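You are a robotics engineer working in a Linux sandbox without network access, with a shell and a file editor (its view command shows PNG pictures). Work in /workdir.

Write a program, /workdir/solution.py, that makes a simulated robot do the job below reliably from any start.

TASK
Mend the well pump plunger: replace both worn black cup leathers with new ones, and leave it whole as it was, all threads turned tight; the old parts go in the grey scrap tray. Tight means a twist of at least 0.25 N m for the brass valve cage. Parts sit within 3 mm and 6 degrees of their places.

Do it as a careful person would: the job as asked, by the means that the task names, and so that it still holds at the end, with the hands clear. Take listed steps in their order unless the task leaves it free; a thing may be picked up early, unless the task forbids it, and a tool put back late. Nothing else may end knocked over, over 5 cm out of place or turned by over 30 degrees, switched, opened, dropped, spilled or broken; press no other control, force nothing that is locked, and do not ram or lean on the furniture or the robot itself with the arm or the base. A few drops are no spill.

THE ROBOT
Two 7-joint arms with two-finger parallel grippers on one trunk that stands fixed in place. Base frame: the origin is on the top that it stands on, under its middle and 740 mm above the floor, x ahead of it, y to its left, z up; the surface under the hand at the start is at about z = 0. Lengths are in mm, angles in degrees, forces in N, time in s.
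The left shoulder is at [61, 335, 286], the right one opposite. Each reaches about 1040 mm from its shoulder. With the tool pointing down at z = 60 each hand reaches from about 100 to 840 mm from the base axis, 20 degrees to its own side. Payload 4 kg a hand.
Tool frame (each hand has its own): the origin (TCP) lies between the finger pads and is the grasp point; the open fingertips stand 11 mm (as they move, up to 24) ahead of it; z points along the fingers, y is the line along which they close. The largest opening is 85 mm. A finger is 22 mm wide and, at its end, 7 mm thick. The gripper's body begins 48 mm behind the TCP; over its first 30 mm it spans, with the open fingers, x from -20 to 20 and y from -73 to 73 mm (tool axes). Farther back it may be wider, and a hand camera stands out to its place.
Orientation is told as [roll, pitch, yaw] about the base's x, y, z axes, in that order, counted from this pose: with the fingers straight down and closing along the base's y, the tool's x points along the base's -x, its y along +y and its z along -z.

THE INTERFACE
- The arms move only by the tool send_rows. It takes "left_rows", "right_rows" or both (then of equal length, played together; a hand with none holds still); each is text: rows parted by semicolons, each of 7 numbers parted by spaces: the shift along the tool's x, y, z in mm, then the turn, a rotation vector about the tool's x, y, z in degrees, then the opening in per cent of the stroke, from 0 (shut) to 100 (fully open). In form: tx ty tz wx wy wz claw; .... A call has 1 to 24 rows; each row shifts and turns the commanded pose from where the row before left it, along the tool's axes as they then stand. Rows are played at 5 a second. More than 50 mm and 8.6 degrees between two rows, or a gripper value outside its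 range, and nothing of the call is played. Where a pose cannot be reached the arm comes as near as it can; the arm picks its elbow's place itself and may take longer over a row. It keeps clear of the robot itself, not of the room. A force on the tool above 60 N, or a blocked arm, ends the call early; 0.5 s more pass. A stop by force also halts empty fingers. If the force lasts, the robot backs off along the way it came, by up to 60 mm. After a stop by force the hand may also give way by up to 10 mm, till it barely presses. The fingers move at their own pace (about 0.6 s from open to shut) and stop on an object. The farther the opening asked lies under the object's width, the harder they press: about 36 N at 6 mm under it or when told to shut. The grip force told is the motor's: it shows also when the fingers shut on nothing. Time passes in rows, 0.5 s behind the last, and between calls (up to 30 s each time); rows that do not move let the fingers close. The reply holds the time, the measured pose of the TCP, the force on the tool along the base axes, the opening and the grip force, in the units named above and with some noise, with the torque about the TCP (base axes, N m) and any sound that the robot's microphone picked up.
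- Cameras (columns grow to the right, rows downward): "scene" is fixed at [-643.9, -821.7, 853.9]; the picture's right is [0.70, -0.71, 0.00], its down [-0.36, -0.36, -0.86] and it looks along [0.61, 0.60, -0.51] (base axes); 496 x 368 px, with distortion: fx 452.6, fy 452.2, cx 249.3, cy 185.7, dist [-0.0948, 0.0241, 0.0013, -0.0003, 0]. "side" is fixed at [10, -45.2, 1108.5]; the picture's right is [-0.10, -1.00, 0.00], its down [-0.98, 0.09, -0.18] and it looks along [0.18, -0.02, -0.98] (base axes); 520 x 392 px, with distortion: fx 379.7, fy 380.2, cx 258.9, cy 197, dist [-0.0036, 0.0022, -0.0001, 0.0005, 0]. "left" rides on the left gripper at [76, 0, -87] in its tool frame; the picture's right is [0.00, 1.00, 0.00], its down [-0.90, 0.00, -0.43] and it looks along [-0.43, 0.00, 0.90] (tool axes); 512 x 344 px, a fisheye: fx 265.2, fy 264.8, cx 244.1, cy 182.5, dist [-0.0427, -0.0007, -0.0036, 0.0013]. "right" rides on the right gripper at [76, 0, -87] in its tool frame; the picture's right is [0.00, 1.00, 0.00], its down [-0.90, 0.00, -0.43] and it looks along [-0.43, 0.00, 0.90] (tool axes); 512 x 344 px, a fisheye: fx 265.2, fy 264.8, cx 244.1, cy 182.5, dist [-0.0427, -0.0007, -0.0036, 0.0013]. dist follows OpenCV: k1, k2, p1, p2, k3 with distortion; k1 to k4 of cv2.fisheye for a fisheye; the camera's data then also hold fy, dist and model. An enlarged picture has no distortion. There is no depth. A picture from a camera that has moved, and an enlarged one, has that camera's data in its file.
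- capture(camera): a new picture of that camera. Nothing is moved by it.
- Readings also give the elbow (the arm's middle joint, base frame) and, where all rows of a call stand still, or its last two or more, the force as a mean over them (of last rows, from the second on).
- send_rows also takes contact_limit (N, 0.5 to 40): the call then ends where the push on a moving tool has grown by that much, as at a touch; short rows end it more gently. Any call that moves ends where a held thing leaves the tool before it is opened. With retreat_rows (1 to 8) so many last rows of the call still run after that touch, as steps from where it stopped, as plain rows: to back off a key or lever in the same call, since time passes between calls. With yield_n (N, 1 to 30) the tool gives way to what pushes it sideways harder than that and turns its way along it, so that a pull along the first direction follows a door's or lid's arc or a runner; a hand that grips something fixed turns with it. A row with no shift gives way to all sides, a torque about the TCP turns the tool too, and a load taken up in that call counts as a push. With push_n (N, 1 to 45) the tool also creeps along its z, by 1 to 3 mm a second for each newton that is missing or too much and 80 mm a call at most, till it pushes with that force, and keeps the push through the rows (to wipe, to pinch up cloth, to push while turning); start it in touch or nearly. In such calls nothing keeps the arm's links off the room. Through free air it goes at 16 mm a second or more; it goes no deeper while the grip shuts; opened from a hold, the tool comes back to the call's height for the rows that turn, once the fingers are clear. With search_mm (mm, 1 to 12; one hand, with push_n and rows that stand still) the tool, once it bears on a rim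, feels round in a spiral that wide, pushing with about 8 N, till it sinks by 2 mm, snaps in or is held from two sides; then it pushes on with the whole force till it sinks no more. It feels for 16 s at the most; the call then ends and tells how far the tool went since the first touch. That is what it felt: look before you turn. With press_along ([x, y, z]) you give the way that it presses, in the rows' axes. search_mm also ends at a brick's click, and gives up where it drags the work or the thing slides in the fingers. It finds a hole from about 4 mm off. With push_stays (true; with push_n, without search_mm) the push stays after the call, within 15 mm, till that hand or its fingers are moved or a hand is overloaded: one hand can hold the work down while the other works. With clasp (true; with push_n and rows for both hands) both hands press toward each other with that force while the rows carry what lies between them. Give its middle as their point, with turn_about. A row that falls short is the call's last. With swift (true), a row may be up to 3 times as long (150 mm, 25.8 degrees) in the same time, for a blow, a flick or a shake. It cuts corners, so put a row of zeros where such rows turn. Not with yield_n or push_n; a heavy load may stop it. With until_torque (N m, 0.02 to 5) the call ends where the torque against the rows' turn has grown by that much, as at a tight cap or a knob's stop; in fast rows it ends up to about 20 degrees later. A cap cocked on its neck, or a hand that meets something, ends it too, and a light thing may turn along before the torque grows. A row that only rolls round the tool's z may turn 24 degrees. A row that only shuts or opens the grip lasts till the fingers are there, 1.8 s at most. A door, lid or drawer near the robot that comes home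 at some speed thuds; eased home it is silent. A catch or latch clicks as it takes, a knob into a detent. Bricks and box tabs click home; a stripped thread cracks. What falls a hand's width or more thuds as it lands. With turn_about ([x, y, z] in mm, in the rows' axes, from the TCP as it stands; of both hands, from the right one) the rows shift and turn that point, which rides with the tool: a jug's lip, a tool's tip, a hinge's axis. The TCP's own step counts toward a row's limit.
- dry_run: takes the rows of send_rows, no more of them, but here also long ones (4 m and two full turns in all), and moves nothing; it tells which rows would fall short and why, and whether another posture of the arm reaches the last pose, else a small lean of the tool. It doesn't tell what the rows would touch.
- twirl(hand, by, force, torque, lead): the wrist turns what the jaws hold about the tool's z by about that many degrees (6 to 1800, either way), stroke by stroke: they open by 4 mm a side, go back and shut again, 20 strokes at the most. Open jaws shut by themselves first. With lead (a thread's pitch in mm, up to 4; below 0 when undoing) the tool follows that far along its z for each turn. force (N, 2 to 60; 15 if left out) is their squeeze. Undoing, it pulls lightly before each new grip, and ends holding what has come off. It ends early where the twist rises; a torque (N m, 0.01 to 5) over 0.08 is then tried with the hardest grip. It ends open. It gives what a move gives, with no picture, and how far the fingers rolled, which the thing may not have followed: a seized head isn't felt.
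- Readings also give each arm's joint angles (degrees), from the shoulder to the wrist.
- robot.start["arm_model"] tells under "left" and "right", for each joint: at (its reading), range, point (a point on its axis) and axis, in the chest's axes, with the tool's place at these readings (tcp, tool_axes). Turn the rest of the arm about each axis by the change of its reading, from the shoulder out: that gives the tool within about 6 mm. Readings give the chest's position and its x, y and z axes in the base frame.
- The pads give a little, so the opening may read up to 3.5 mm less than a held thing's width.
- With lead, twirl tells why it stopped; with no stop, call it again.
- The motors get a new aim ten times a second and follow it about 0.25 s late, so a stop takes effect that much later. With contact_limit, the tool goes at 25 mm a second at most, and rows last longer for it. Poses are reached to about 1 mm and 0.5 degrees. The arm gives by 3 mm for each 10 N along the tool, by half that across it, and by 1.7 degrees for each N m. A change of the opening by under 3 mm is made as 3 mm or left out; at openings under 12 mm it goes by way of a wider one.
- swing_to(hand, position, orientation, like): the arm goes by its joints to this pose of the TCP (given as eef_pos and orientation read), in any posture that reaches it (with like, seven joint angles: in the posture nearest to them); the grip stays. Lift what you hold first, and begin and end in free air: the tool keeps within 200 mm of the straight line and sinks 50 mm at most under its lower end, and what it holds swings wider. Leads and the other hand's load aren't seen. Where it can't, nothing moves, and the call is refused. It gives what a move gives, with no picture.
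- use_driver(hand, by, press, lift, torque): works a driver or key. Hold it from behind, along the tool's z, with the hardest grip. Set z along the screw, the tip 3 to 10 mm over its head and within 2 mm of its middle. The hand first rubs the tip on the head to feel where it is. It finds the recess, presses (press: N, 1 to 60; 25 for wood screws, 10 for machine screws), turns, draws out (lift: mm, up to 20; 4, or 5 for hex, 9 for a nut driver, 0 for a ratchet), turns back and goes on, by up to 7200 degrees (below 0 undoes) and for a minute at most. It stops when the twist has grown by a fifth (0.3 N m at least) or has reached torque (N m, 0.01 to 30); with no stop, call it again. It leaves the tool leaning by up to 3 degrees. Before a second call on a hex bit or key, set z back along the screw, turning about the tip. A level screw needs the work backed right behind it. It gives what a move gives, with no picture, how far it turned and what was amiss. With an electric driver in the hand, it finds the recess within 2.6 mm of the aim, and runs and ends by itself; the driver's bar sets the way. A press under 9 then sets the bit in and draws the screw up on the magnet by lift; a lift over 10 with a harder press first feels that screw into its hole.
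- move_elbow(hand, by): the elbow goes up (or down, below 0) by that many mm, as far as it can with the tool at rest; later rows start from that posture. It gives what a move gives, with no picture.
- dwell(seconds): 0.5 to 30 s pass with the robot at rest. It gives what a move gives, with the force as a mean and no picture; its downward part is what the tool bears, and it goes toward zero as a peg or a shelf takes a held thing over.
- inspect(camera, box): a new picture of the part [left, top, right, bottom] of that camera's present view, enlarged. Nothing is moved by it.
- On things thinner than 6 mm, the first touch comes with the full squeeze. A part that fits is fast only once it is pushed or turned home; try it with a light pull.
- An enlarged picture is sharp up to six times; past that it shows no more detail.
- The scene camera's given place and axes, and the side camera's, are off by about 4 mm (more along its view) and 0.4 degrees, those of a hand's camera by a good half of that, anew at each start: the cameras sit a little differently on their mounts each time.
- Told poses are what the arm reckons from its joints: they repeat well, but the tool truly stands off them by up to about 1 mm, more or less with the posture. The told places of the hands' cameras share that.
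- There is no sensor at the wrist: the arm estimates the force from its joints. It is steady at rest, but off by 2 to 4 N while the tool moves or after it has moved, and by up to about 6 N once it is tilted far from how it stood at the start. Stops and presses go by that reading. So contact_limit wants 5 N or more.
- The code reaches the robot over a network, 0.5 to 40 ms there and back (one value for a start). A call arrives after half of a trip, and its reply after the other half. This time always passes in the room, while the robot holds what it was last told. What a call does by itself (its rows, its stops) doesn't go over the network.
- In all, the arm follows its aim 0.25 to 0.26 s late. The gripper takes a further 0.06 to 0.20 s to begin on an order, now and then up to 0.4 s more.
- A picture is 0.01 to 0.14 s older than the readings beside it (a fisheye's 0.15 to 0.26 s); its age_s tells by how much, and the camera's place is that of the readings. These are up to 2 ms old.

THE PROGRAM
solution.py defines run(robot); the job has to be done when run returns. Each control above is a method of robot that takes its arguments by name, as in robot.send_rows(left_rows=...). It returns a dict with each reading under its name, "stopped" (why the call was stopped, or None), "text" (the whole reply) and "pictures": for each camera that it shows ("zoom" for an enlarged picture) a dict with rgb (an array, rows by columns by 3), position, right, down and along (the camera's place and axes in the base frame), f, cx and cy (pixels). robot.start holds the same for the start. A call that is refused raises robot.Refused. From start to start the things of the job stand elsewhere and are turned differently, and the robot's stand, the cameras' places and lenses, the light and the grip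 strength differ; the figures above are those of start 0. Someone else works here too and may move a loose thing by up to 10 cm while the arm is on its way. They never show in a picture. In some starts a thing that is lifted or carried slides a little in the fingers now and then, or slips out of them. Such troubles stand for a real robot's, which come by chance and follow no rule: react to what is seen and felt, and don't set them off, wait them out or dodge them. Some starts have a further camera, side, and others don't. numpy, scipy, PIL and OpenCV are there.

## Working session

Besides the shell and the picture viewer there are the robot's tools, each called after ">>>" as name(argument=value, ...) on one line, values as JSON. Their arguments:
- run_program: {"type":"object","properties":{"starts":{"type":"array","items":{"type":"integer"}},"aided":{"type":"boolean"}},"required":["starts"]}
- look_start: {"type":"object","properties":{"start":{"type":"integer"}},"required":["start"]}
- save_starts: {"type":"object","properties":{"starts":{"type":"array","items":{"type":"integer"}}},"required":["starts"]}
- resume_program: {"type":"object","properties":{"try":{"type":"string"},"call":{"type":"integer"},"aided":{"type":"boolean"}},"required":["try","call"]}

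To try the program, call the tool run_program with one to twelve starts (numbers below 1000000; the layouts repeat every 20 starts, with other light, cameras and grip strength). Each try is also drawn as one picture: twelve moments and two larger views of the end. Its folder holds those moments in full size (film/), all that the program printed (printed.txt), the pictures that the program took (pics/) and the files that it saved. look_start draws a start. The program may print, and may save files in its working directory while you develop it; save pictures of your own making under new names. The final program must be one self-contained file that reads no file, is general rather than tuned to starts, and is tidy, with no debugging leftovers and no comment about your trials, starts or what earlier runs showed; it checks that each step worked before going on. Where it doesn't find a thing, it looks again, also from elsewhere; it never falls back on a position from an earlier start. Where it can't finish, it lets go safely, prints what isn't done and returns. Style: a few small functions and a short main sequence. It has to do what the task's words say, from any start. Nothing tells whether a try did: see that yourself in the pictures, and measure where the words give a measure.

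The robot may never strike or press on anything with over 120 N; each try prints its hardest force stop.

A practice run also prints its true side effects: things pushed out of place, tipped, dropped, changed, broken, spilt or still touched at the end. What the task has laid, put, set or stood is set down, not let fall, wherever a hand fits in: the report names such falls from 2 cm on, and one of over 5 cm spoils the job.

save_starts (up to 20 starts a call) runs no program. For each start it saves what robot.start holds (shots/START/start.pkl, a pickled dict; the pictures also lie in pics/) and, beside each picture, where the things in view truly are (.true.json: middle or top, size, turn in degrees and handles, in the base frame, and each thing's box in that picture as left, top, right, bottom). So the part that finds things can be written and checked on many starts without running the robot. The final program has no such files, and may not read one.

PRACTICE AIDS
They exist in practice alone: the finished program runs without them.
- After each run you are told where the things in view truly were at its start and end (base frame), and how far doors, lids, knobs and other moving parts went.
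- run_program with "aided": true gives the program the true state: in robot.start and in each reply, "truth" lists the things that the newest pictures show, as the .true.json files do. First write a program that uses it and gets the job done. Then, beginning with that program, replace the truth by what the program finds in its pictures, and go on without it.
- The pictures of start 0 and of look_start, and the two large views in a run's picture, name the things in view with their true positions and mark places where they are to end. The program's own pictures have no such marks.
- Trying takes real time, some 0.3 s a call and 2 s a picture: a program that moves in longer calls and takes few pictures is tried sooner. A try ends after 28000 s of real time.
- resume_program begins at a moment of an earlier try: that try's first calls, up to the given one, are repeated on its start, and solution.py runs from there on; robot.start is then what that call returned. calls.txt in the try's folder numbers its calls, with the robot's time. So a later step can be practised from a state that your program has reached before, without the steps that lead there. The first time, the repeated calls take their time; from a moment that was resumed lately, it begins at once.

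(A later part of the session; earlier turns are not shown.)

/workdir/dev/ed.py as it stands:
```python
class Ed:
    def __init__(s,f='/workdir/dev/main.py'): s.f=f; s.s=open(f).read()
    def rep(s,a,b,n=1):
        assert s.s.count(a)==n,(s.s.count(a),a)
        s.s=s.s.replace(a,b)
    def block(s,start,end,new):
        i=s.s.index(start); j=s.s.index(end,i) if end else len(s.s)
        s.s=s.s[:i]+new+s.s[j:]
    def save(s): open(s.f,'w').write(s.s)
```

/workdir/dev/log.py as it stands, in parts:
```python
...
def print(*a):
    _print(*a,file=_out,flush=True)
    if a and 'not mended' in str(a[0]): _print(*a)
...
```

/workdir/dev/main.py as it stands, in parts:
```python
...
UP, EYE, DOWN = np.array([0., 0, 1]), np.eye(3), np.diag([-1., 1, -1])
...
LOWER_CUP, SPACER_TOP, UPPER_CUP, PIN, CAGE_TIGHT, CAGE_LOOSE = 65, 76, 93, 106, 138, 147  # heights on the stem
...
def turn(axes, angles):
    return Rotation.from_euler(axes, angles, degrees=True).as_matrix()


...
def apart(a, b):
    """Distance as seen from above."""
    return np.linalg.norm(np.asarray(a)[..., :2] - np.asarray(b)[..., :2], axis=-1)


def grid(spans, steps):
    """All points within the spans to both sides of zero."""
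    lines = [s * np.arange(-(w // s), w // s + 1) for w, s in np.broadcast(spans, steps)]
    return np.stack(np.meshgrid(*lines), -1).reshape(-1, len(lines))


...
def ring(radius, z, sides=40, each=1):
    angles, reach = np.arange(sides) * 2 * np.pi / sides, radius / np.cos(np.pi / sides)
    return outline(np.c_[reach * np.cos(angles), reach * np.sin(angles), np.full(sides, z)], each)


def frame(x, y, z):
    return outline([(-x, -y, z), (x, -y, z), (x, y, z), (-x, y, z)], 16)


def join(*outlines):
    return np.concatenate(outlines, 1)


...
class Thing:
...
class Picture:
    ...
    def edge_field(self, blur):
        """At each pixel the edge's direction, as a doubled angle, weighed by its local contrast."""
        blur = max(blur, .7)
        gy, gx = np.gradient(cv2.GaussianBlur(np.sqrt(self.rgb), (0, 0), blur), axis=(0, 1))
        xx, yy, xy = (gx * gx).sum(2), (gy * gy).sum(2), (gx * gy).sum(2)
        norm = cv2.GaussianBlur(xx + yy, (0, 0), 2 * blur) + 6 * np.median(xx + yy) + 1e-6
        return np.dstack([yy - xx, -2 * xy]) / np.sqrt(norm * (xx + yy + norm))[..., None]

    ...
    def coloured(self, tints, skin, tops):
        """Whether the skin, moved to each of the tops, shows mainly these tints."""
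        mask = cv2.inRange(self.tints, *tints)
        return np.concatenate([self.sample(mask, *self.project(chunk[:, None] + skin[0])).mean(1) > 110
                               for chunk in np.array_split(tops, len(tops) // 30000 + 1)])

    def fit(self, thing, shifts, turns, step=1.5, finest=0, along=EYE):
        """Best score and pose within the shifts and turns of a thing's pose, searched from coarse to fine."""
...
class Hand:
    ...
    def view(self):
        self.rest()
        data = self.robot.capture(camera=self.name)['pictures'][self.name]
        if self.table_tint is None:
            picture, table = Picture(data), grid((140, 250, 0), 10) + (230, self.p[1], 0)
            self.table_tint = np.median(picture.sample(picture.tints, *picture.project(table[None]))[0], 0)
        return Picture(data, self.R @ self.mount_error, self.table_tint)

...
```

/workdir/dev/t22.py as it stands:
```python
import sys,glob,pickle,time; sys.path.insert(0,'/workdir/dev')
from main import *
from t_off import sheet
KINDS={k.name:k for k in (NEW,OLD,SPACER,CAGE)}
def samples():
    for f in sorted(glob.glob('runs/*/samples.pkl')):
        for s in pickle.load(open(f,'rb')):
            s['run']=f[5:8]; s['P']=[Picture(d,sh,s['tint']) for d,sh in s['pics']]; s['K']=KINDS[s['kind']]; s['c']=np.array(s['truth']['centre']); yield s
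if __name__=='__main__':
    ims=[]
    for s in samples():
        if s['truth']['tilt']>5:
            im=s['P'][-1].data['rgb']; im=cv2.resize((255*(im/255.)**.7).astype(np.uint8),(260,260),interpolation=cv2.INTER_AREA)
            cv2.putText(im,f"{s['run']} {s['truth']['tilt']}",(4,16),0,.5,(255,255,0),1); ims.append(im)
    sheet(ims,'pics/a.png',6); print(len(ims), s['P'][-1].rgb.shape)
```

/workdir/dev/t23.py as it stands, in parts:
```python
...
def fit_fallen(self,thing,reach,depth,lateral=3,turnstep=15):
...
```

```bash
cd /workdir && cat > dev/e2.py <<'E'
import sys; sys.path.insert(0,'/workdir/dev')
from ed import Ed
e=Ed()
e.rep("""def yaw_of(R):""",'''def tipped(axis):
    """The axes of an upright thing once it has been tipped to point this way."""
    return Rotation.align_vectors([axis], [UP])[0].as_matrix()


def yaw_of(R):''')
e.rep("""    return np.concatenate(outlines, 1)

""",'''    return np.concatenate(outlines, 1)


def drum_edges(drums, view):
    """Edges of drums (radius, upper end, lower end) round a bore, which is listed last, as seen from a direction."""
    *outer, (bore, *mouths) = drums
    end, slant = 1 if view[2] > 0 else -1, np.hypot(*view[:2]) / np.linalg.norm(view)
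    edges = [ring(bore, mouths[::end][0], 16)] if slant < .9 else []
    for radius, *ends in outer:
        near, far = ends[::end]
        heights = np.linspace(near, far, int(abs(near - far) * slant / 2) + 1)
        sides, back = np.array([(0, y, z) for y in (radius, -radius) for z in heights]), ring(radius, far, 24)
        edges += [ring(radius, near, 24), back[:, back[0, :, 0] > 0], np.stack([sides, sides + UP])]
    return join(*edges) @ turn('z', np.degrees(np.arctan2(view[1], view[0]))).T

''')
e.block("# edges: what a camera sees of it;","TRAY = Kind(",'''# edges: what a camera sees of it upright; skin: where its colour lies within tints; body: what is in a hand's way;
# period: the turn after which it looks the same; least: the edge score that counts as seeing it; rough: how true its
# edges are; width and pinch: how wide it is, and how far under its top, where it is held; drums: its shape all round.
Kind = namedtuple('Kind', 'name edges skin tints body tall period least rough width pinch drums', defaults=(0, 0, ()))
CUP = (25.1, -1, -13), (11.4, -13, -17)
NEW = Kind('new leather', join(ring(25.4, 0), ring(23.85, 0), ring(11.6, -13)), ring(19, -10, 12),
           ((.07, .2, -2), (.6, 1, .4)), ring(25, 0, 20), 17, 0, .4, .1, 50.8, 15, CUP)
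OLD = Kind('worn leather', join(ring(25.2, -2), ring(11.2, -15)), ring(19, -10, 12),
           ((-.14, -.14, -4), (.2, .3, -.7)), ring(25, 0, 20), 17, 0, .36, .75, 50.8, 15, CUP)
SPACER = Kind('spacer', join(ring(20.4, 0), ring(12.7, 0), ring(11.5, -1), ring(20.4, -24, 20)), ring(16.5, 0, 12),
              ((.15, .2, -1.6), (.6, .7, .4)), ring(20, 0, 16), 24, 0, .38, .1, 40.7, 8, ((20.4, 0, -24), (12.5, 0, -24)))
CAGE = Kind('valve cage', join(ring(13, 0, 6, 8), ring(5.4, 0, 24), ring(20.5, -40)), ring(9.5, 0, 12),
            ((-.35, .17, -2), (.6, 2.5, 2)), ring(20, 0, 16), 58, 60, .38, .1, 26, 15,
            ((14, 0, -18), (20.5, -40, -58), (11.5, -40, -58)))
''')
e.rep("frame(60, 85, 2), 33, 180, .36, rough=.75)","frame(60, 85, 2), 33, 180, .36, .75)")
e.rep("ring(12, PIN - 8, 8)), 8, 180, .6)","ring(12, PIN - 8, 8)), 8, 180, .6, .1)")
e.rep("""WOOD = (""","""WAYS = [turn('yz', (tilt, way)) @ turn('z', -way) for tilt in range(0, 181, 15)  # all the ways a part may be tipped
        for way in np.arange(0, 360, 15 / max(np.sin(np.radians(tilt)), .01))]
WOOD = (""")
e.rep("""    def __init__(self, kind, top=None, axes=EYE, seat=None):
        self.kind, self.top, self.axes, self.seat = kind, top, axes, seat
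        self.lost, self.score = top is None, 0
""",'''    """A thing as it is believed to be. One that has fallen may lie any way round."""

    def __init__(self, kind, top=None, axes=EYE, seat=None, fallen=False):
        self.kind, self.top, self.axes, self.seat, self.fallen = kind, top, axes, seat, fallen
        self.lost, self.score = top is None, 0

    def middle(self):
        return self.top - self.kind.tall / 2 * self.axes[:, 2]
''')
e.block("    def guesses(self, kind, taken, far):","        if not len(tops):\n            return []",'''    def fit_fallen(self, part):
        """Best score and pose of a part that lies any way round; in doubt it lies flat, or else as believed."""
        def favour(axes):
            return .08 * axes[2, 2] ** 40 + .05 * axes[:, 2] @ part.axes[:, 2]

        ray = self.position - part.middle()
        middles = part.middle() + grid((15, 15, 20), (3, 3, 10)) @ tipped(ray).T
        field, rough = self.edge_field(2 * self.data['f'] / np.linalg.norm(ray)), []
        for axes in WAYS:
            kind = part.kind._replace(edges=drum_edges(part.kind.drums, ray @ axes), rough=.75)
            tops = middles + kind.tall / 2 * axes[:, 2]
            scores = self.scores(field, kind.edges @ axes.T, tops)
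            rough.append((scores.max() + favour(axes), Thing(kind, tops[scores.argmax()], axes)))
        fits = [self.fit(guess, (3, 3, 6), (8, 8, 8), along=tipped(ray))
                for _, guess in sorted(rough, key=lambda fit: -fit[0])[:6]]
        score, seen = max(fits, key=lambda fit: fit[0] + favour(fit[1].axes))
        axis = seen.axes[:, 2] * (np.sign(seen.axes[2, 2]) if part.kind in (OLD, SPACER) else 1)
        return score - .08, Thing(part.kind, seen.middle() + part.kind.tall / 2 * axis, tipped(axis))

    def spots(self, kind, skin, step, taken, far):
        """Where on the table a thing's colour shows, other than in line with the places already taken.

        Beyond far, wood must show round it, as the leaflet there has pictures of the parts.
        """
        tops = grid((400, 600, 0), step) + (250, 0, kind.tall)
        tops = tops[self.coloured(kind.tints, skin, tops)]
        if len(tops):
            around = ring(np.ptp(kind.edges[0, :, 1]) / 2 + 18, -kind.tall, 16)
            tops = tops[(tops[:, 0] < far) | self.coloured(WOOD, around, tops)]
        for place in taken:
            ray = place - self.position
            tops = tops[apart(tops, place + ray * (kind.tall - place[2]) / ray[2]) > 35]
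        return tops

    def blotches(self, part, taken, far):
        """Fallen parts as they may lie in the small blotches of a part's colour, from the nearest to its last place."""
        kind, found = part.kind, []
        tops = self.spots(kind, join(*[ring(r, 20 - kind.tall, r) for r in (6, 13, 19)]), 4, taken, far)
        if len(tops):
            tops = tops[~self.coloured(kind.tints, ring(42, 20 - kind.tall, 16), tops)]
        while len(tops) and len(found) < 4:
            near = apart(tops, tops[apart(tops, part.top).argmin()]) < 45
            if near.sum() > 5:
                found.append(Thing(kind, np.array([*tops[near, :2].mean(0), 22 + kind.tall / 2]), fallen=True))
            tops = tops[~near]
        return found

    def guesses(self, kind, taken, far):
        """The likeliest poses of a thing that stands on the table."""
        step = 2.5 if kind.width else 5
        tops = self.spots(kind, kind.skin, step, taken, far)
''')
e.save()
E
python dev/e2.py && cat > dev/t25.py <<'E'
import sys,time; sys.path.insert(0,'/workdir/dev')
from t22 import *
rng=np.random.default_rng(0)
mode=sys.argv[1]
for s in samples():
    K=s['K']
    if mode=='b':
        P=s['P'][0]; t=time.process_time()
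        B=P.blotches(Thing(K,s['last']),s['taken']+[np.array([*s['stem'],73])],s['stem'][0]+150)
        ray=s['c']-P.position; c=s['c']+ray*(22-s['c'][2])/ray[2]
        print(s['run'],f"{K.name:12s} tilt {s['truth']['tilt']:3d} z {s['c'][2]:3.0f} d {apart(s['c'],s['stem']):3.0f}",[int(apart(b.top,c)) for b in B],f'{time.process_time()-t:.1f}')
        continue
    for idx in (1,2):
        if len(s['P'])<=idx or s['truth']['tilt']<5: continue
        P=s['P'][idx]; ray=(s['c']-P.position)/np.linalg.norm(s['c']-P.position)
        g=Thing(K,s['c']+K.tall/2*UP+rng.uniform(-8,8,3)*(1,1,0)+ray*rng.uniform(-12,12))
        t=time.process_time(); sc,seen=P.fit_fallen(g); t=time.process_time()-t
        print(s['run'],idx,f"{K.name:12s} tilt {s['truth']['tilt']:3d} -> {np.degrees(np.arccos(seen.axes[2,2])):3.0f} err {np.round(seen.middle()-s['c'],1)} score {sc:.2f} cpu {t:.1f}")
E
(python dev/t25.py b > /tmp/b.txt 2>&1 &) ; python dev/t25.py f; cat /tmp/b.txt
```

```text
025 1 valve cage   tilt  98 ->  21 err [ 9.7 -3.2 -9. ] score 0.25 cpu 6.5
025 2 valve cage   tilt  98 ->  98 err [ 0.5  2.2 -4.9] score 0.50 cpu 6.4
025 1 worn leather tilt  35 ->  35 err [ 1.2  2.6 -5.1] score 0.44 cpu 4.0
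025 2 worn leather tilt  35 ->  37 err [1.  0.8 1.1] score 0.46 cpu 3.6
025 1 spacer       tilt  29 ->  30 err [1.  0.  1.4] score 0.96 cpu 3.4
025 2 spacer       tilt  29 ->  32 err [ 1.2 -0.3  2.4] score 0.83 cpu 4.0
026 1 valve cage   tilt  98 ->  10 err [ -5. -19. -21.] score 0.16 cpu 6.5
026 2 valve cage   tilt  98 ->  99 err [-0.8  1.4 -3.8] score 0.45 cpu 7.2
026 1 spacer       tilt  90 ->  88 err [-2.5 -1.5 -7.3] score 0.58 cpu 3.5
026 2 spacer       tilt  90 ->  88 err [-0.1 -0.3 -2. ] score 0.89 cpu 4.1
026 1 worn leather tilt  37 ->  36 err [-0.1  0.2  6.2] score 0.65 cpu 4.2
026 2 worn leather tilt  37 ->  36 err [-0.1 -1.1  2.4] score 0.78 cpu 3.9
027 1 valve cage   tilt  98 ->  88 err [ 3.6 -0.9 14. ] score 0.34 cpu 6.6
027 2 valve cage   tilt  98 ->  98 err [ 0.2 -0.7 -0.6] score 0.68 cpu 7.2
027 1 spacer       tilt  90 ->  90 err [ 2.2  1.2 -3.4] score 0.77 cpu 3.6
027 2 spacer       tilt  90 ->  89 err [-0.1  0.7 -2.7] score 0.86 cpu 4.0
028 1 valve cage   tilt  90 ->  87 err [-1.3  0.8 -4.6] score 0.58 cpu 8.0
028 2 valve cage   tilt  90 ->  92 err [ 0.2 -0.4  1.6] score 0.51 cpu 8.8
028 1 spacer       tilt 180 ->   1 err [-0.4 -0.5  1. ] score 0.85 cpu 4.7
028 2 spacer       tilt 180 ->   2 err [ 0.5 -0.3  2.4] score 0.75 cpu 4.0
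028 1 worn leather tilt 180 ->   2 err [ 1.4 -2.4  1.1] score 0.68 cpu 4.4
028 2 worn leather tilt 180 ->  23 err [ 0.3  0.1 -0.2] score 0.76 cpu 4.2
028 1 new leather  tilt 180 -> 179 err [-0.9 -0.8  4.1] score 0.91 cpu 4.6
028 2 new leather  tilt 180 -> 178 err [ 0.4 -0.7  1.9] score 0.89 cpu 4.9
029 1 valve cage   tilt  96 ->  97 err [-0.5 -3.  -0.9] score 0.44 cpu 8.0
029 2 valve cage   tilt  96 ->  96 err [ 0.  -2.3 -0.2] score 0.56 cpu 6.8
029 1 worn leather tilt  34 ->  15 err [-1.6 -4.5 -0.8] score 0.52 cpu 4.2
029 2 worn leather tilt  34 ->  35 err [ 0.8  0.2 -3.1] score 0.50 cpu 4.3
030 1 valve cage   tilt  98 ->  98 err [ 0.1  0.9 -2.9] score 0.57 cpu 7.5
030 2 valve cage   tilt  98 ->  99 err [ 0.2 -0.1  0.3] score 0.51 cpu 7.8
031 1 valve cage   tilt  97 ->  90 err [-23.6   7.4 -28.3] score 0.28 cpu 9.1
031 1 worn leather tilt  18 ->  23 err [-0.8 -1.6  3.7] score 0.79 cpu 4.3
031 2 worn leather tilt  18 ->  18 err [ 0.9  0.1 -3.8] score 0.77 cpu 4.4
031 1 spacer       tilt 180 ->   5 err [-1.1 -1.5  1.7] score 0.84 cpu 3.9
031 2 spacer       tilt 180 ->   1 err [-0.5 -1.2  1.7] score 0.82 cpu 4.1
031 1 worn leather tilt  13 ->  14 err [ 1.  -2.1  5.1] score 0.77 cpu 4.2
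031 2 worn leather tilt  13 ->  12 err [-1.3 -2.9  5.6] score 0.59 cpu 4.2
025 valve cage   tilt  98 z  19 d 102 [7, 20, 291, 298] 0.2
025 worn leather tilt  35 z  38 d  50 [6, 273, 260, 256] 0.2
025 spacer       tilt  29 z  99 d   7 [] 0.2
026 valve cage   tilt  98 z  18 d 141 [1, 25, 360, 478] 0.1
026 worn leather tilt   0 z   9 d 201 [4, 441, 389, 473] 0.2
026 spacer       tilt  90 z  20 d 180 [] 0.1
026 worn leather tilt  37 z  20 d 137 [6, 219, 354, 390] 0.2
026 new leather  tilt   0 z  57 d   0 [443, 493] 0.1
027 valve cage   tilt  98 z  18 d 111 [3, 23, 217, 289] 0.1
027 worn leather tilt   0 z   9 d 138 [9, 389, 262, 411] 0.1
027 spacer       tilt  90 z  20 d 133 [7] 0.1
027 worn leather tilt   0 z   9 d 136 [12, 229, 255, 353] 0.1
027 new leather  tilt   0 z   9 d 192 [1, 495, 524] 0.1
027 new leather  tilt   0 z   9 d 144 [7] 0.1
028 valve cage   tilt  90 z  20 d  98 [7, 19, 224, 269] 0.1
028 worn leather tilt   0 z   9 d 218 [6, 198, 27, 230] 0.1
028 spacer       tilt 180 z  12 d 173 [2] 0.1
028 worn leather tilt 180 z   9 d 204 [6, 61, 96, 20] 0.1
028 new leather  tilt   0 z   9 d 139 [1, 529, 581, 555] 0.1
028 new leather  tilt 180 z   9 d 129 [1, 594, 622] 0.1
029 valve cage   tilt  96 z  18 d 111 [4, 24, 82, 177] 0.1
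029 worn leather tilt  34 z  96 d   6 [26, 25, 246, 240] 0.1
030 valve cage   tilt  98 z  18 d  94 [6, 19, 154, 247] 0.1
030 worn leather tilt   0 z   9 d 129 [6, 326, 395, 347] 0.1
031 valve cage   tilt  97 z  18 d 328 [155, 25, 192, 282] 0.1
031 worn leather tilt  18 z  15 d  58 [1, 122, 287, 294] 0.1
031 spacer       tilt 180 z  12 d 125 [1] 0.1
031 worn leather tilt  13 z  24 d 129 [12, 39, 47, 73] 0.1
```

```bash
cd /workdir && ls dev && cp dev/main_014.py solution.py && wc -l solution.py dev/main.py && cat dev/main.py | sed -n 1,420p
```

```text
aid1.py
aid1b.py
brief.sh
cal.pkl
collect.py
core1.py
drop.py
e1.py
e2.py
e3.py
e4.py
e5.py
ed.py
exp10.py
getpics.py
inhand.pkl
lib0.py
log.py
main.py
main_011.py
main_013.py
main_014.py
moved.py
off.py
resumed.py
see.py
slide.py
states.json
states.py
strip.py
t1.py
t10.py
t11.py
t12.py
t13.py
t14.py
t15.py
t15b.py
t16.py
t17.py
t18.py
t2.py
t20.py
t21.py
t22.py
t23.py
t24.py
t25.py
t3.py
t4.py
t5.py
t6.py
t7.py
t8.py
t9.py
t_off.py
  742 solution.py
  806 dev/main.py
 1548 total
"""Mend the well pump plunger: take it apart, scrap both worn cup leathers and rebuild it with new ones.

Lengths are in mm and angles in degrees. A thing's pose is the middle of its top and its axes.
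"""
from collections import namedtuple
from contextlib import suppress

import cv2
import numpy as np
from scipy.spatial.transform import Rotation

UP, EYE, DOWN = np.array([0., 0, 1]), np.eye(3), np.diag([-1., 1, -1])
UPPER_ARM, FOREARM, WRIST = 420.8, 314.3, 309.5
LOWER_CUP, SPACER_TOP, UPPER_CUP, PIN, CAGE_TIGHT, CAGE_LOOSE = 65, 76, 93, 106, 138, 147  # heights on the stem
PITCH = 1.8
TWIST = 0.6  # N m: well over the least that is tight, as the arm only estimates it
HOVER, CARRY, TRAVEL = 80, 116, 200  # the tool over its grasp, a held part's foot, the empty tool


class Unfinished(Exception):
    """A step of the job could not be done."""


# ---------------------------------------------------------------- geometry

def wrap(angle, span=360):
    return (angle + span / 2) % span - span / 2


def turn(axes, angles):
    return Rotation.from_euler(axes, angles, degrees=True).as_matrix()


def attitude(yaw, lean=0):
    """Tool axes with the fingers down, leaning about the line along which they close."""
    return turn('z', yaw) @ DOWN @ turn('y', lean)


def tipped(axis):
    """The axes of an upright thing once it has been tipped to point this way."""
    return Rotation.align_vectors([axis], [UP])[0].as_matrix()


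def yaw_of(R):
    return np.degrees(np.arctan2(-R[0, 1], R[1, 1]))


def apart(a, b):
    """Distance as seen from above."""
    return np.linalg.norm(np.asarray(a)[..., :2] - np.asarray(b)[..., :2], axis=-1)


def grid(spans, steps):
    """All points within the spans to both sides of zero."""
    lines = [s * np.arange(-(w // s), w // s + 1) for w, s in np.broadcast(spans, steps)]
    return np.stack(np.meshgrid(*lines), -1).reshape(-1, len(lines))


def outline(corners, each):
    """Points along a closed line, and the same points moved 1 mm along it."""
    corners = np.array(corners, float)
    sides = np.roll(corners, -1, 0) - corners
    points = (corners[:, None] + (np.arange(each)[:, None] + .5) / each * sides[:, None]).reshape(-1, 3)
    return np.stack([points, points + np.repeat(sides / np.linalg.norm(sides, axis=1)[:, None], each, 0)])


def ring(radius, z, sides=40, each=1):
    angles, reach = np.arange(sides) * 2 * np.pi / sides, radius / np.cos(np.pi / sides)
    return outline(np.c_[reach * np.cos(angles), reach * np.sin(angles), np.full(sides, z)], each)


def frame(x, y, z):
    return outline([(-x, -y, z), (x, -y, z), (x, y, z), (-x, y, z)], 16)


def join(*outlines):
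    return np.concatenate(outlines, 1)


def drum_edges(drums, view):
    """Edges of drums (radius, upper end, lower end) round a bore, which is listed last, as seen from a direction."""
    *outer, (bore, *mouths) = drums
    end, slant = 1 if view[2] > 0 else -1, np.hypot(*view[:2]) / np.linalg.norm(view)
    edges = [ring(bore, mouths[::end][0], 16)] if slant < .9 else []
    for radius, *ends in outer:
        near, far = ends[::end]
        heights = np.linspace(near, far, int(abs(near - far) * slant / 2) + 1)
        sides, back = np.array([(0, y, z) for y in (radius, -radius) for z in heights]), ring(radius, far, 24)
        edges += [ring(radius, near, 24), back[:, back[0, :, 0] > 0], np.stack([sides, sides + UP])]
    return join(*edges) @ turn('z', np.degrees(np.arctan2(view[1], view[0]))).T


# ---------------------------------------------------------------- the things

# edges: what a camera sees of it upright; skin: where its colour lies within tints; body: what is in a hand's way;
# period: the turn after which it looks the same; least: the edge score that counts as seeing it; rough: how true its
# edges are; width and pinch: how wide it is, and how far under its top, where it is held; drums: its shape all round.
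Kind = namedtuple('Kind', 'name edges skin tints body tall period least rough width pinch drums', defaults=(0, 0, ()))
CUP = (25.1, -1, -13), (11.4, -13, -17)
NEW = Kind('new leather', join(ring(25.4, 0), ring(23.85, 0), ring(11.6, -13)), ring(19, -10, 12),
           ((.07, .2, -2), (.6, 1, .4)), ring(25, 0, 20), 17, 0, .4, .1, 50.8, 15, CUP)
OLD = Kind('worn leather', join(ring(25.2, -2), ring(11.2, -15)), ring(19, -10, 12),
           ((-.14, -.14, -4), (.2, .3, -.7)), ring(25, 0, 20), 17, 0, .36, .75, 50.8, 15, CUP)
SPACER = Kind('spacer', join(ring(20.4, 0), ring(12.7, 0), ring(11.5, -1), ring(20.4, -24, 20)), ring(16.5, 0, 12),
              ((.15, .2, -1.6), (.6, .7, .4)), ring(20, 0, 16), 24, 0, .38, .1, 40.7, 8, ((20.4, 0, -24), (12.5, 0, -24)))
CAGE = Kind('valve cage', join(ring(13, 0, 6, 8), ring(5.4, 0, 24), ring(20.5, -40)), ring(9.5, 0, 12),
            ((-.35, .17, -2), (.6, 2.5, 2)), ring(20, 0, 16), 58, 60, .38, .1, 26, 15,
            ((14, 0, -18), (20.5, -40, -58), (11.5, -40, -58)))
TRAY = Kind('scrap tray', frame(59.5, 84.5, 0), ring(54, -15, 16), ((-.4, -.15, -1.6), (-.11, -.03, .1)),
            frame(60, 85, 2), 33, 180, .36, .75)
VISE = Kind('vise', frame(45, 70, 0), ring(38, 10, 12), ((-.6, -.6, -2.5), (-.1, -.08, .4)),
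            join(frame(45, 70, 2), frame(35, 50, 26), ring(12, PIN - 8, 8)), 8, 180, .6, .1)
WAYS = [turn('yz', (tilt, way)) @ turn('z', -way) for tilt in range(0, 181, 15)  # all the ways a part may be tipped
        for way in np.arange(0, 360, 15 / max(np.sin(np.radians(tilt)), .01))]
WOOD = (-.07, -.12, -1.2), (.2, .25, .8)
ROBOT = np.vstack([join(ring(50, 60), frame(85, 30, 115), ring(30, 600, 20))[0]]
                  + [join(ring(55, 200), ring(65, 400))[0] + (60, y, 0) for y in (330, -330)])

# The tool's lean while the part is upright, and the part's top in the tool's frame.
Hold = namedtuple('Hold', 'lean offset')


class Thing:
    """A thing as it is believed to be. One that has fallen may lie any way round."""

    def __init__(self, kind, top=None, axes=EYE, seat=None, fallen=False):
        self.kind, self.top, self.axes, self.seat, self.fallen = kind, top, axes, seat, fallen
        self.lost, self.score = top is None, 0

    def middle(self):
        return self.top - self.kind.tall / 2 * self.axes[:, 2]


def planned_hold(kind, lean):
    depth = kind.pinch - 8.8 * abs(np.sin(np.radians(lean)))
    return Hold(lean, 21 * UP + depth * attitude(0, lean)[2])


def tool_pose(top, axes, yaw, hold):
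    R = axes @ attitude(yaw, hold.lean)
    return top - R @ hold.offset, R


def clearance(p, R, opening, columns):
    """Least gap between the hand, taken as balls, and columns (x, y, height) that stand on the table."""
    half, tip = opening / 2, np.interp(opening, [26, 48, 60, 85], [23.7, 21.3, 19, 11])
    balls = [(0, 0, -75, 36), (0, 0, -120, 46), (0, 0, -180, 48), (0, 0, -240, 50), (0, 0, -310, 62), (78, 0, -92, 26)]
    for s in 1, -1:
        balls += [(6, s * (half + 3), tip - 5, 6), (-6, s * (half + 3), tip - 5, 6), (0, s * (half + 5), 0, 11),
                  (0, s * (half + 14), -25, 17), (0, s * (half + 10), -55, 22), (55, s * 25, -175, 32)]
    balls = np.array(balls)
    gaps = (p + balls[:, :3] @ R.T)[:, None] - columns
    gaps[..., 2] = np.maximum(gaps[..., 2], 0)
    return (np.linalg.norm(gaps, axis=2) - balls[:, 3:]).min(initial=99)


# ---------------------------------------------------------------- seeing

class Picture:
    """A hand camera's picture, in which things are found by their colour and by fitting their edges."""

    def __init__(self, data, shift=0, table_tint=0):
        self.data, self.rgb = data, data['rgb'].astype('f4')
        self.position = data['position'] + shift
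        self.axes = np.array([data['right'], data['down'], data['along']])
        red, green, blue = cv2.split(np.log(cv2.GaussianBlur(self.rgb, (0, 0), 1.2) + 2))
        self.tints = np.dstack([red - green, green - blue, green]) - table_tint

    def project(self, points):
        lens = self.data
        x, y, z = np.moveaxis((points - self.position) @ self.axes.T, -1, 0)
        if lens.get('model') == 'fisheye':
            off_axis = np.hypot(x, y) + 1e-9
            angle = np.arctan2(off_axis, z)
            z = off_axis / (angle * np.polyval([*lens['dist'][::-1], 1], angle ** 2))
        return lens['cx'] + lens['f'] * x / z, lens['cy'] + lens.get('fy', lens['f']) * y / z

    def sample(self, image, u, v):
        return cv2.remap(image, u.astype('f4'), v.astype('f4'), cv2.INTER_LINEAR)

    def edge_field(self, blur):
        """At each pixel the edge's direction, as a doubled angle, weighed by its local contrast."""
        blur = max(blur, .7)
        gy, gx = np.gradient(cv2.GaussianBlur(np.sqrt(self.rgb), (0, 0), blur), axis=(0, 1))
        xx, yy, xy = (gx * gx).sum(2), (gy * gy).sum(2), (gx * gy).sum(2)
        norm = cv2.GaussianBlur(xx + yy, (0, 0), 2 * blur) + 6 * np.median(xx + yy) + 1e-6
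        return np.dstack([yy - xx, -2 * xy]) / np.sqrt(norm * (xx + yy + norm))[..., None]

    def scores(self, field, edges, tops):
        """How well the picture's edges run along the given ones, with these moved to each of the tops."""
        result = []
        for chunk in np.array_split(tops, len(tops) // 3000 + 1):
            u, v = self.project(chunk[None, :, None] + edges[:, None])
            way = (u[1] - u[0] + 1j * (v[1] - v[0])) ** 2
            seen = self.sample(field, u[0], v[0])
            result.append(((seen[..., 0] * way.real + seen[..., 1] * way.imag) / (abs(way) + 1e-12)).mean(1))
        return np.concatenate(result)

    def coloured(self, tints, skin, tops):
        """Whether the skin, moved to each of the tops, shows mainly these tints."""
        mask = cv2.inRange(self.tints, *tints)
        return np.concatenate([self.sample(mask, *self.project(chunk[:, None] + skin[0])).mean(1) > 110
                               for chunk in np.array_split(tops, len(tops) // 30000 + 1)])

    def fit(self, thing, shifts, turns, step=1.5, finest=0, along=EYE):
        """Best score and pose within the shifts and turns of a thing's pose, searched from coarse to fine."""
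        edges, top, axes = thing.kind.edges, thing.top, thing.axes
        spans, size = np.array([*shifts, *turns], float), np.ptp(edges[0], axis=0).max() / 2
        while True:
            field = self.edge_field(step / 2 * self.data['f'] / np.linalg.norm(top - self.position))
            steps = step * np.repeat([1, 57 / size], 3)
            tops = top + grid(spans[:3], steps[:3]) @ along.T
            turned = Rotation.from_rotvec(grid(spans[3:], steps[3:]) @ along.T, degrees=True).as_matrix() @ axes
            table = np.array([self.scores(field, edges @ R.T, tops) for R in turned])
            i, j = np.unravel_index(table.argmax(), table.shape)
            top, axes = tops[j], turned[i]
            if step <= max(finest, thing.kind.rough):
                return table.max(), Thing(thing.kind, top, axes)
            spans, step = np.minimum(spans, 1.6 * steps), step / 2

    def fit_fallen(self, part):
        """Best score and pose of a part that lies any way round; in doubt it lies flat, or else as believed."""
        def favour(axes):
            return .08 * axes[2, 2] ** 40 + .05 * axes[:, 2] @ part.axes[:, 2]

        ray = self.position - part.middle()
        middles = part.middle() + grid((15, 15, 20), (3, 3, 10)) @ tipped(ray).T
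        field, rough = self.edge_field(2 * self.data['f'] / np.linalg.norm(ray)), []
        for axes in WAYS:
            kind = part.kind._replace(edges=drum_edges(part.kind.drums, ray @ axes), rough=.75)
            tops = middles + kind.tall / 2 * axes[:, 2]
            scores = self.scores(field, kind.edges @ axes.T, tops)
            rough.append((scores.max() + favour(axes), Thing(kind, tops[scores.argmax()], axes)))
        fits = [self.fit(guess, (3, 3, 6), (8, 8, 8), along=tipped(ray))
                for _, guess in sorted(rough, key=lambda fit: -fit[0])[:6]]
        score, seen = max(fits, key=lambda fit: fit[0] + favour(fit[1].axes))
        axis = seen.axes[:, 2] * (np.sign(seen.axes[2, 2]) if part.kind in (OLD, SPACER) else 1)
        return score - .08, Thing(part.kind, seen.middle() + part.kind.tall / 2 * axis, tipped(axis))

    def spots(self, kind, skin, step, taken, far):
        """Where on the table a thing's colour shows, other than in line with the places already taken.

        Beyond far, wood must show round it, as the leaflet there has pictures of the parts.
        """
        tops = grid((400, 600, 0), step) + (250, 0, kind.tall)
        tops = tops[self.coloured(kind.tints, skin, tops)]
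        if len(tops):
            around = ring(np.ptp(kind.edges[0, :, 1]) / 2 + 18, -kind.tall, 16)
            tops = tops[(tops[:, 0] < far) | self.coloured(WOOD, around, tops)]
        for place in taken:
            ray = place - self.position
            tops = tops[apart(tops, place + ray * (kind.tall - place[2]) / ray[2]) > 35]
        return tops

    def blotches(self, part, taken, far):
        """Fallen parts as they may lie in the small blotches of a part's colour, from the nearest to its last place."""
        kind, found = part.kind, []
        tops = self.spots(kind, join(*[ring(r, 20 - kind.tall, r) for r in (6, 13, 19)]), 4, taken, far)
        if len(tops):
            tops = tops[~self.coloured(kind.tints, ring(42, 20 - kind.tall, 16), tops)]
        while len(tops) and len(found) < 4:
            near = apart(tops, tops[apart(tops, part.top).argmin()]) < 45
            if near.sum() > 5:
                found.append(Thing(kind, np.array([*tops[near, :2].mean(0), 22 + kind.tall / 2]), fallen=True))
            tops = tops[~near]
        return found

    def guesses(self, kind, taken, far):
        """The likeliest poses of a thing that stands on the table."""
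        step = 2.5 if kind.width else 5
        tops = self.spots(kind, kind.skin, step, taken, far)
        if not len(tops):
            return []
        field = self.edge_field(step / 2 * self.data['f'] / self.position[2])
        turned = [turn('z', yaw) for yaw in np.arange(0, kind.period or 1, 6)]
        table = np.array([self.scores(field, kind.edges @ R.T, tops) for R in turned])
        best, fits = table.max(0), []
        while best.max() > kind.least / 2 and len(fits) < 4:
            i = best.argmax()
            guess = Thing(kind, tops[i], turned[table[:, i].argmax()])
            fits.append(self.fit(guess, (step, step, 0), (0, 0, 6 if kind.period else 0), step / 2, .7))
            best[apart(tops, tops[i]) < 40] = 0
        return [guess for score, guess in sorted(fits, key=lambda fit: -fit[0]) if score > kind.least * .7]


# ---------------------------------------------------------------- moving

class Hand:
    """One arm with its gripper and camera. p and R are the tool's measured place and axes."""

    def __init__(self, robot, name):
        self.robot, self.name = robot, name
        self.side = 1 if name == 'left' else -1
        self.shoulder = np.array(robot.start['arm_model'][name]['point'][1]) + robot.start['chest position']
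        self.read(robot.start)
        self.aimed, self.claw, self.slack = self.R, 85, 0
        camera = robot.capture(camera=name)['pictures'][name]
        self.mount = Picture({**camera, 'position': self.R.T @ (camera['position'] - self.p),
                              **{axis: self.R.T @ camera[axis] for axis in ('right', 'down', 'along')}})
        self.mount_error, self.table_tint, self.stem = np.zeros(3), None, None

    def read(self, reply):
        self.p = np.array(reply[self.name + '_eef_pos'], float)
        self.R = turn('xyz', reply[self.name + '_orientation']) @ DOWN
        self.opening, self.twist = reply[self.name + '_opening'], reply[self.name + '_moment'][2]
        return not reply['stopped']

    def rest(self):
        self.read(self.robot.dwell(seconds=.5))

    def azimuth(self, p, R):
        x, y, _ = p - WRIST * R[:, 2] - self.shoulder
        return np.degrees(np.arctan2(y, x))

    def wrist_angle(self, p, R):
        return wrap(180 + self.side * (self.azimuth(p, R) - yaw_of(R)))

    def yaw_for(self, p, wrist_angle):
        return self.azimuth(p, DOWN) + self.side * (180 - wrist_angle)

    def span(self, p, R):
        return np.linalg.norm(p - WRIST * R[:, 2] - self.shoulder, axis=-1)

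    def reaches(self, p, R):
        spans = self.span(np.array([p, (*p[:2], max(p[2], TRAVEL))]), R)
        return 255 < spans.min() and spans.max() < 715 and -110 < self.wrist_angle(p, R) < 135

    def spin_to(self, p, R):
        """The change of yaw on the way to a pose, the way round that the wrist can take."""
        spin = wrap(yaw_of(R) - yaw_of(self.R))
        free = (wrap(self.azimuth(p, R) - self.azimuth(self.p, self.R))
                - self.side * (self.wrist_angle(p, R) - self.wrist_angle(self.p, self.R)))
        return spin + 360 * round((free - spin) / 360)

    def send(self, rows, **limit):
        """Play rows of shifts and turns; False if they were stopped."""
        lines = [' '.join(f'{value:.3f}' for value in (*row, self.claw / .85)) for row in rows]
        return all(self.read(self.robot.send_rows(**{self.name + '_rows': ';'.join(lines[i:i + 24])}, **limit))
                   for i in range(0, len(lines), 24))

    def go(self, p, R=None, step=35, **limit):
        """Move the tool straight to a pose; True if it got there."""
        R = self.aimed = self.aimed if R is None else R
        yaw, spin = yaw_of(self.R), self.spin_to(p, R)
        first = turn('z', -yaw) @ self.R
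        tilt = Rotation.from_matrix(turn('z', -yaw_of(R)) @ R @ first.T).as_rotvec(degrees=True)
        count = int(max(np.linalg.norm(p - self.p) / step, np.linalg.norm([spin, *tilt]) / 8)) + 1
        path = [turn('z', yaw + k * spin) @ Rotation.from_rotvec(k * tilt, degrees=True).as_matrix() @ first
                for k in np.linspace(0, 1, count + 1)]
        rows = [(*a.T @ (p - self.p) / count, *Rotation.from_matrix(a.T @ b).as_rotvec(degrees=True))
                for a, b in zip(path, path[1:])]
        return self.send(rows, **limit) and np.linalg.norm(p - self.p) < 4

    def rise(self, z, **limit):
        return self.p[2] > z - 3 or self.go(np.array([*self.p[:2], z]), **limit)

    def lower(self, p, R, force=8):
        """Come down to a pose in short stages, each correcting the last, and stop at a touch."""
        heights = np.linspace(self.p[2], p[2], int(abs(self.p[2] - p[2]) / 16) + 2)[1:]
        return all(self.go(np.array([*p[:2], z]), R, step=4, contact_limit=force) for z in heights)

    def roll(self, angle, lead=0, step=24, **limit):
        count = int(abs(angle) / step) + 1
        done = self.send([(0, 0, lead * angle / 360 / count, 0, 0, angle / count)] * count, **limit)
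        self.aimed = attitude(yaw_of(self.R))
        return done

    def grip(self, opening):
        self.claw = opening
        self.send([np.zeros(6)])

    def holds(self):
        return self.opening > self.claw + 3

    def swing(self, p, R):
        """Go by the joints to a pose high over the table, with the elbow up."""
        reach, span = p - WRIST * R[:, 2] - self.shoulder, self.span(p, R)
        elbow = np.degrees(np.arccos((span ** 2 - UPPER_ARM ** 2 - FOREARM ** 2) / (2 * UPPER_ARM * FOREARM)))
        lift = np.degrees(np.arccos(reach[2] / span)
                          - np.arccos((UPPER_ARM ** 2 + span ** 2 - FOREARM ** 2) / (2 * UPPER_ARM * span)))
        like = [-self.side * self.azimuth(p, R), lift, 0, elbow, 0, min(115, 180 - lift - elbow), self.wrist_angle(p, R)]
        self.aimed = R
        self.read(self.robot.swing_to(hand=self.name, position=p.tolist(), like=[float(a) for a in like],
                                      orientation=Rotation.from_matrix(R @ DOWN).as_euler('xyz', degrees=True).tolist()))

    def lookout(self, y=90, lean=10):
        return np.array([270., y * self.side, 400]), attitude(90 * self.side, lean)

    def park(self):
        place = np.array([260., 420 * self.side, 500])
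        self.swing(place, attitude(self.yaw_for(place, 60)))

    def view(self):
        self.rest()
        data = self.robot.capture(camera=self.name)['pictures'][self.name]
        if self.table_tint is None:
            picture, table = Picture(data), grid((140, 250, 0), 10) + (230, self.p[1], 0)
            self.table_tint = np.median(picture.sample(picture.tints, *picture.project(table[None]))[0], 0)
        return Picture(data, self.R @ self.mount_error, self.table_tint)

    def zoom(self, point, radius):
        """An enlarged picture of what lies round a point."""
        self.rest()
        local, size = self.R.T @ (point - self.p), np.array(self.mount.rgb.shape[1::-1])
        half = radius * self.mount.data['f'] / np.linalg.norm(local - self.mount.position)
        if half > 150:
            return self.view()
        middle = np.clip(self.mount.project(local), half, size - half)
        data = self.robot.inspect(camera=self.name, box=[int(v) for v in (*middle - half, *middle + half)])
        return Picture(data['pictures']['zoom'], self.R @ self.mount_error, self.table_tint)


# ---------------------------------------------------------------- the job

class Bench:
    """What is known of the things on the table, and the steps that move them. One hand works at a time."""

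    def __init__(self, robot):
        self.hands, self.hand = [Hand(robot, 'right'), Hand(robot, 'left')], None
        self.vise, self.tray = Thing(VISE), Thing(TRAY)
```

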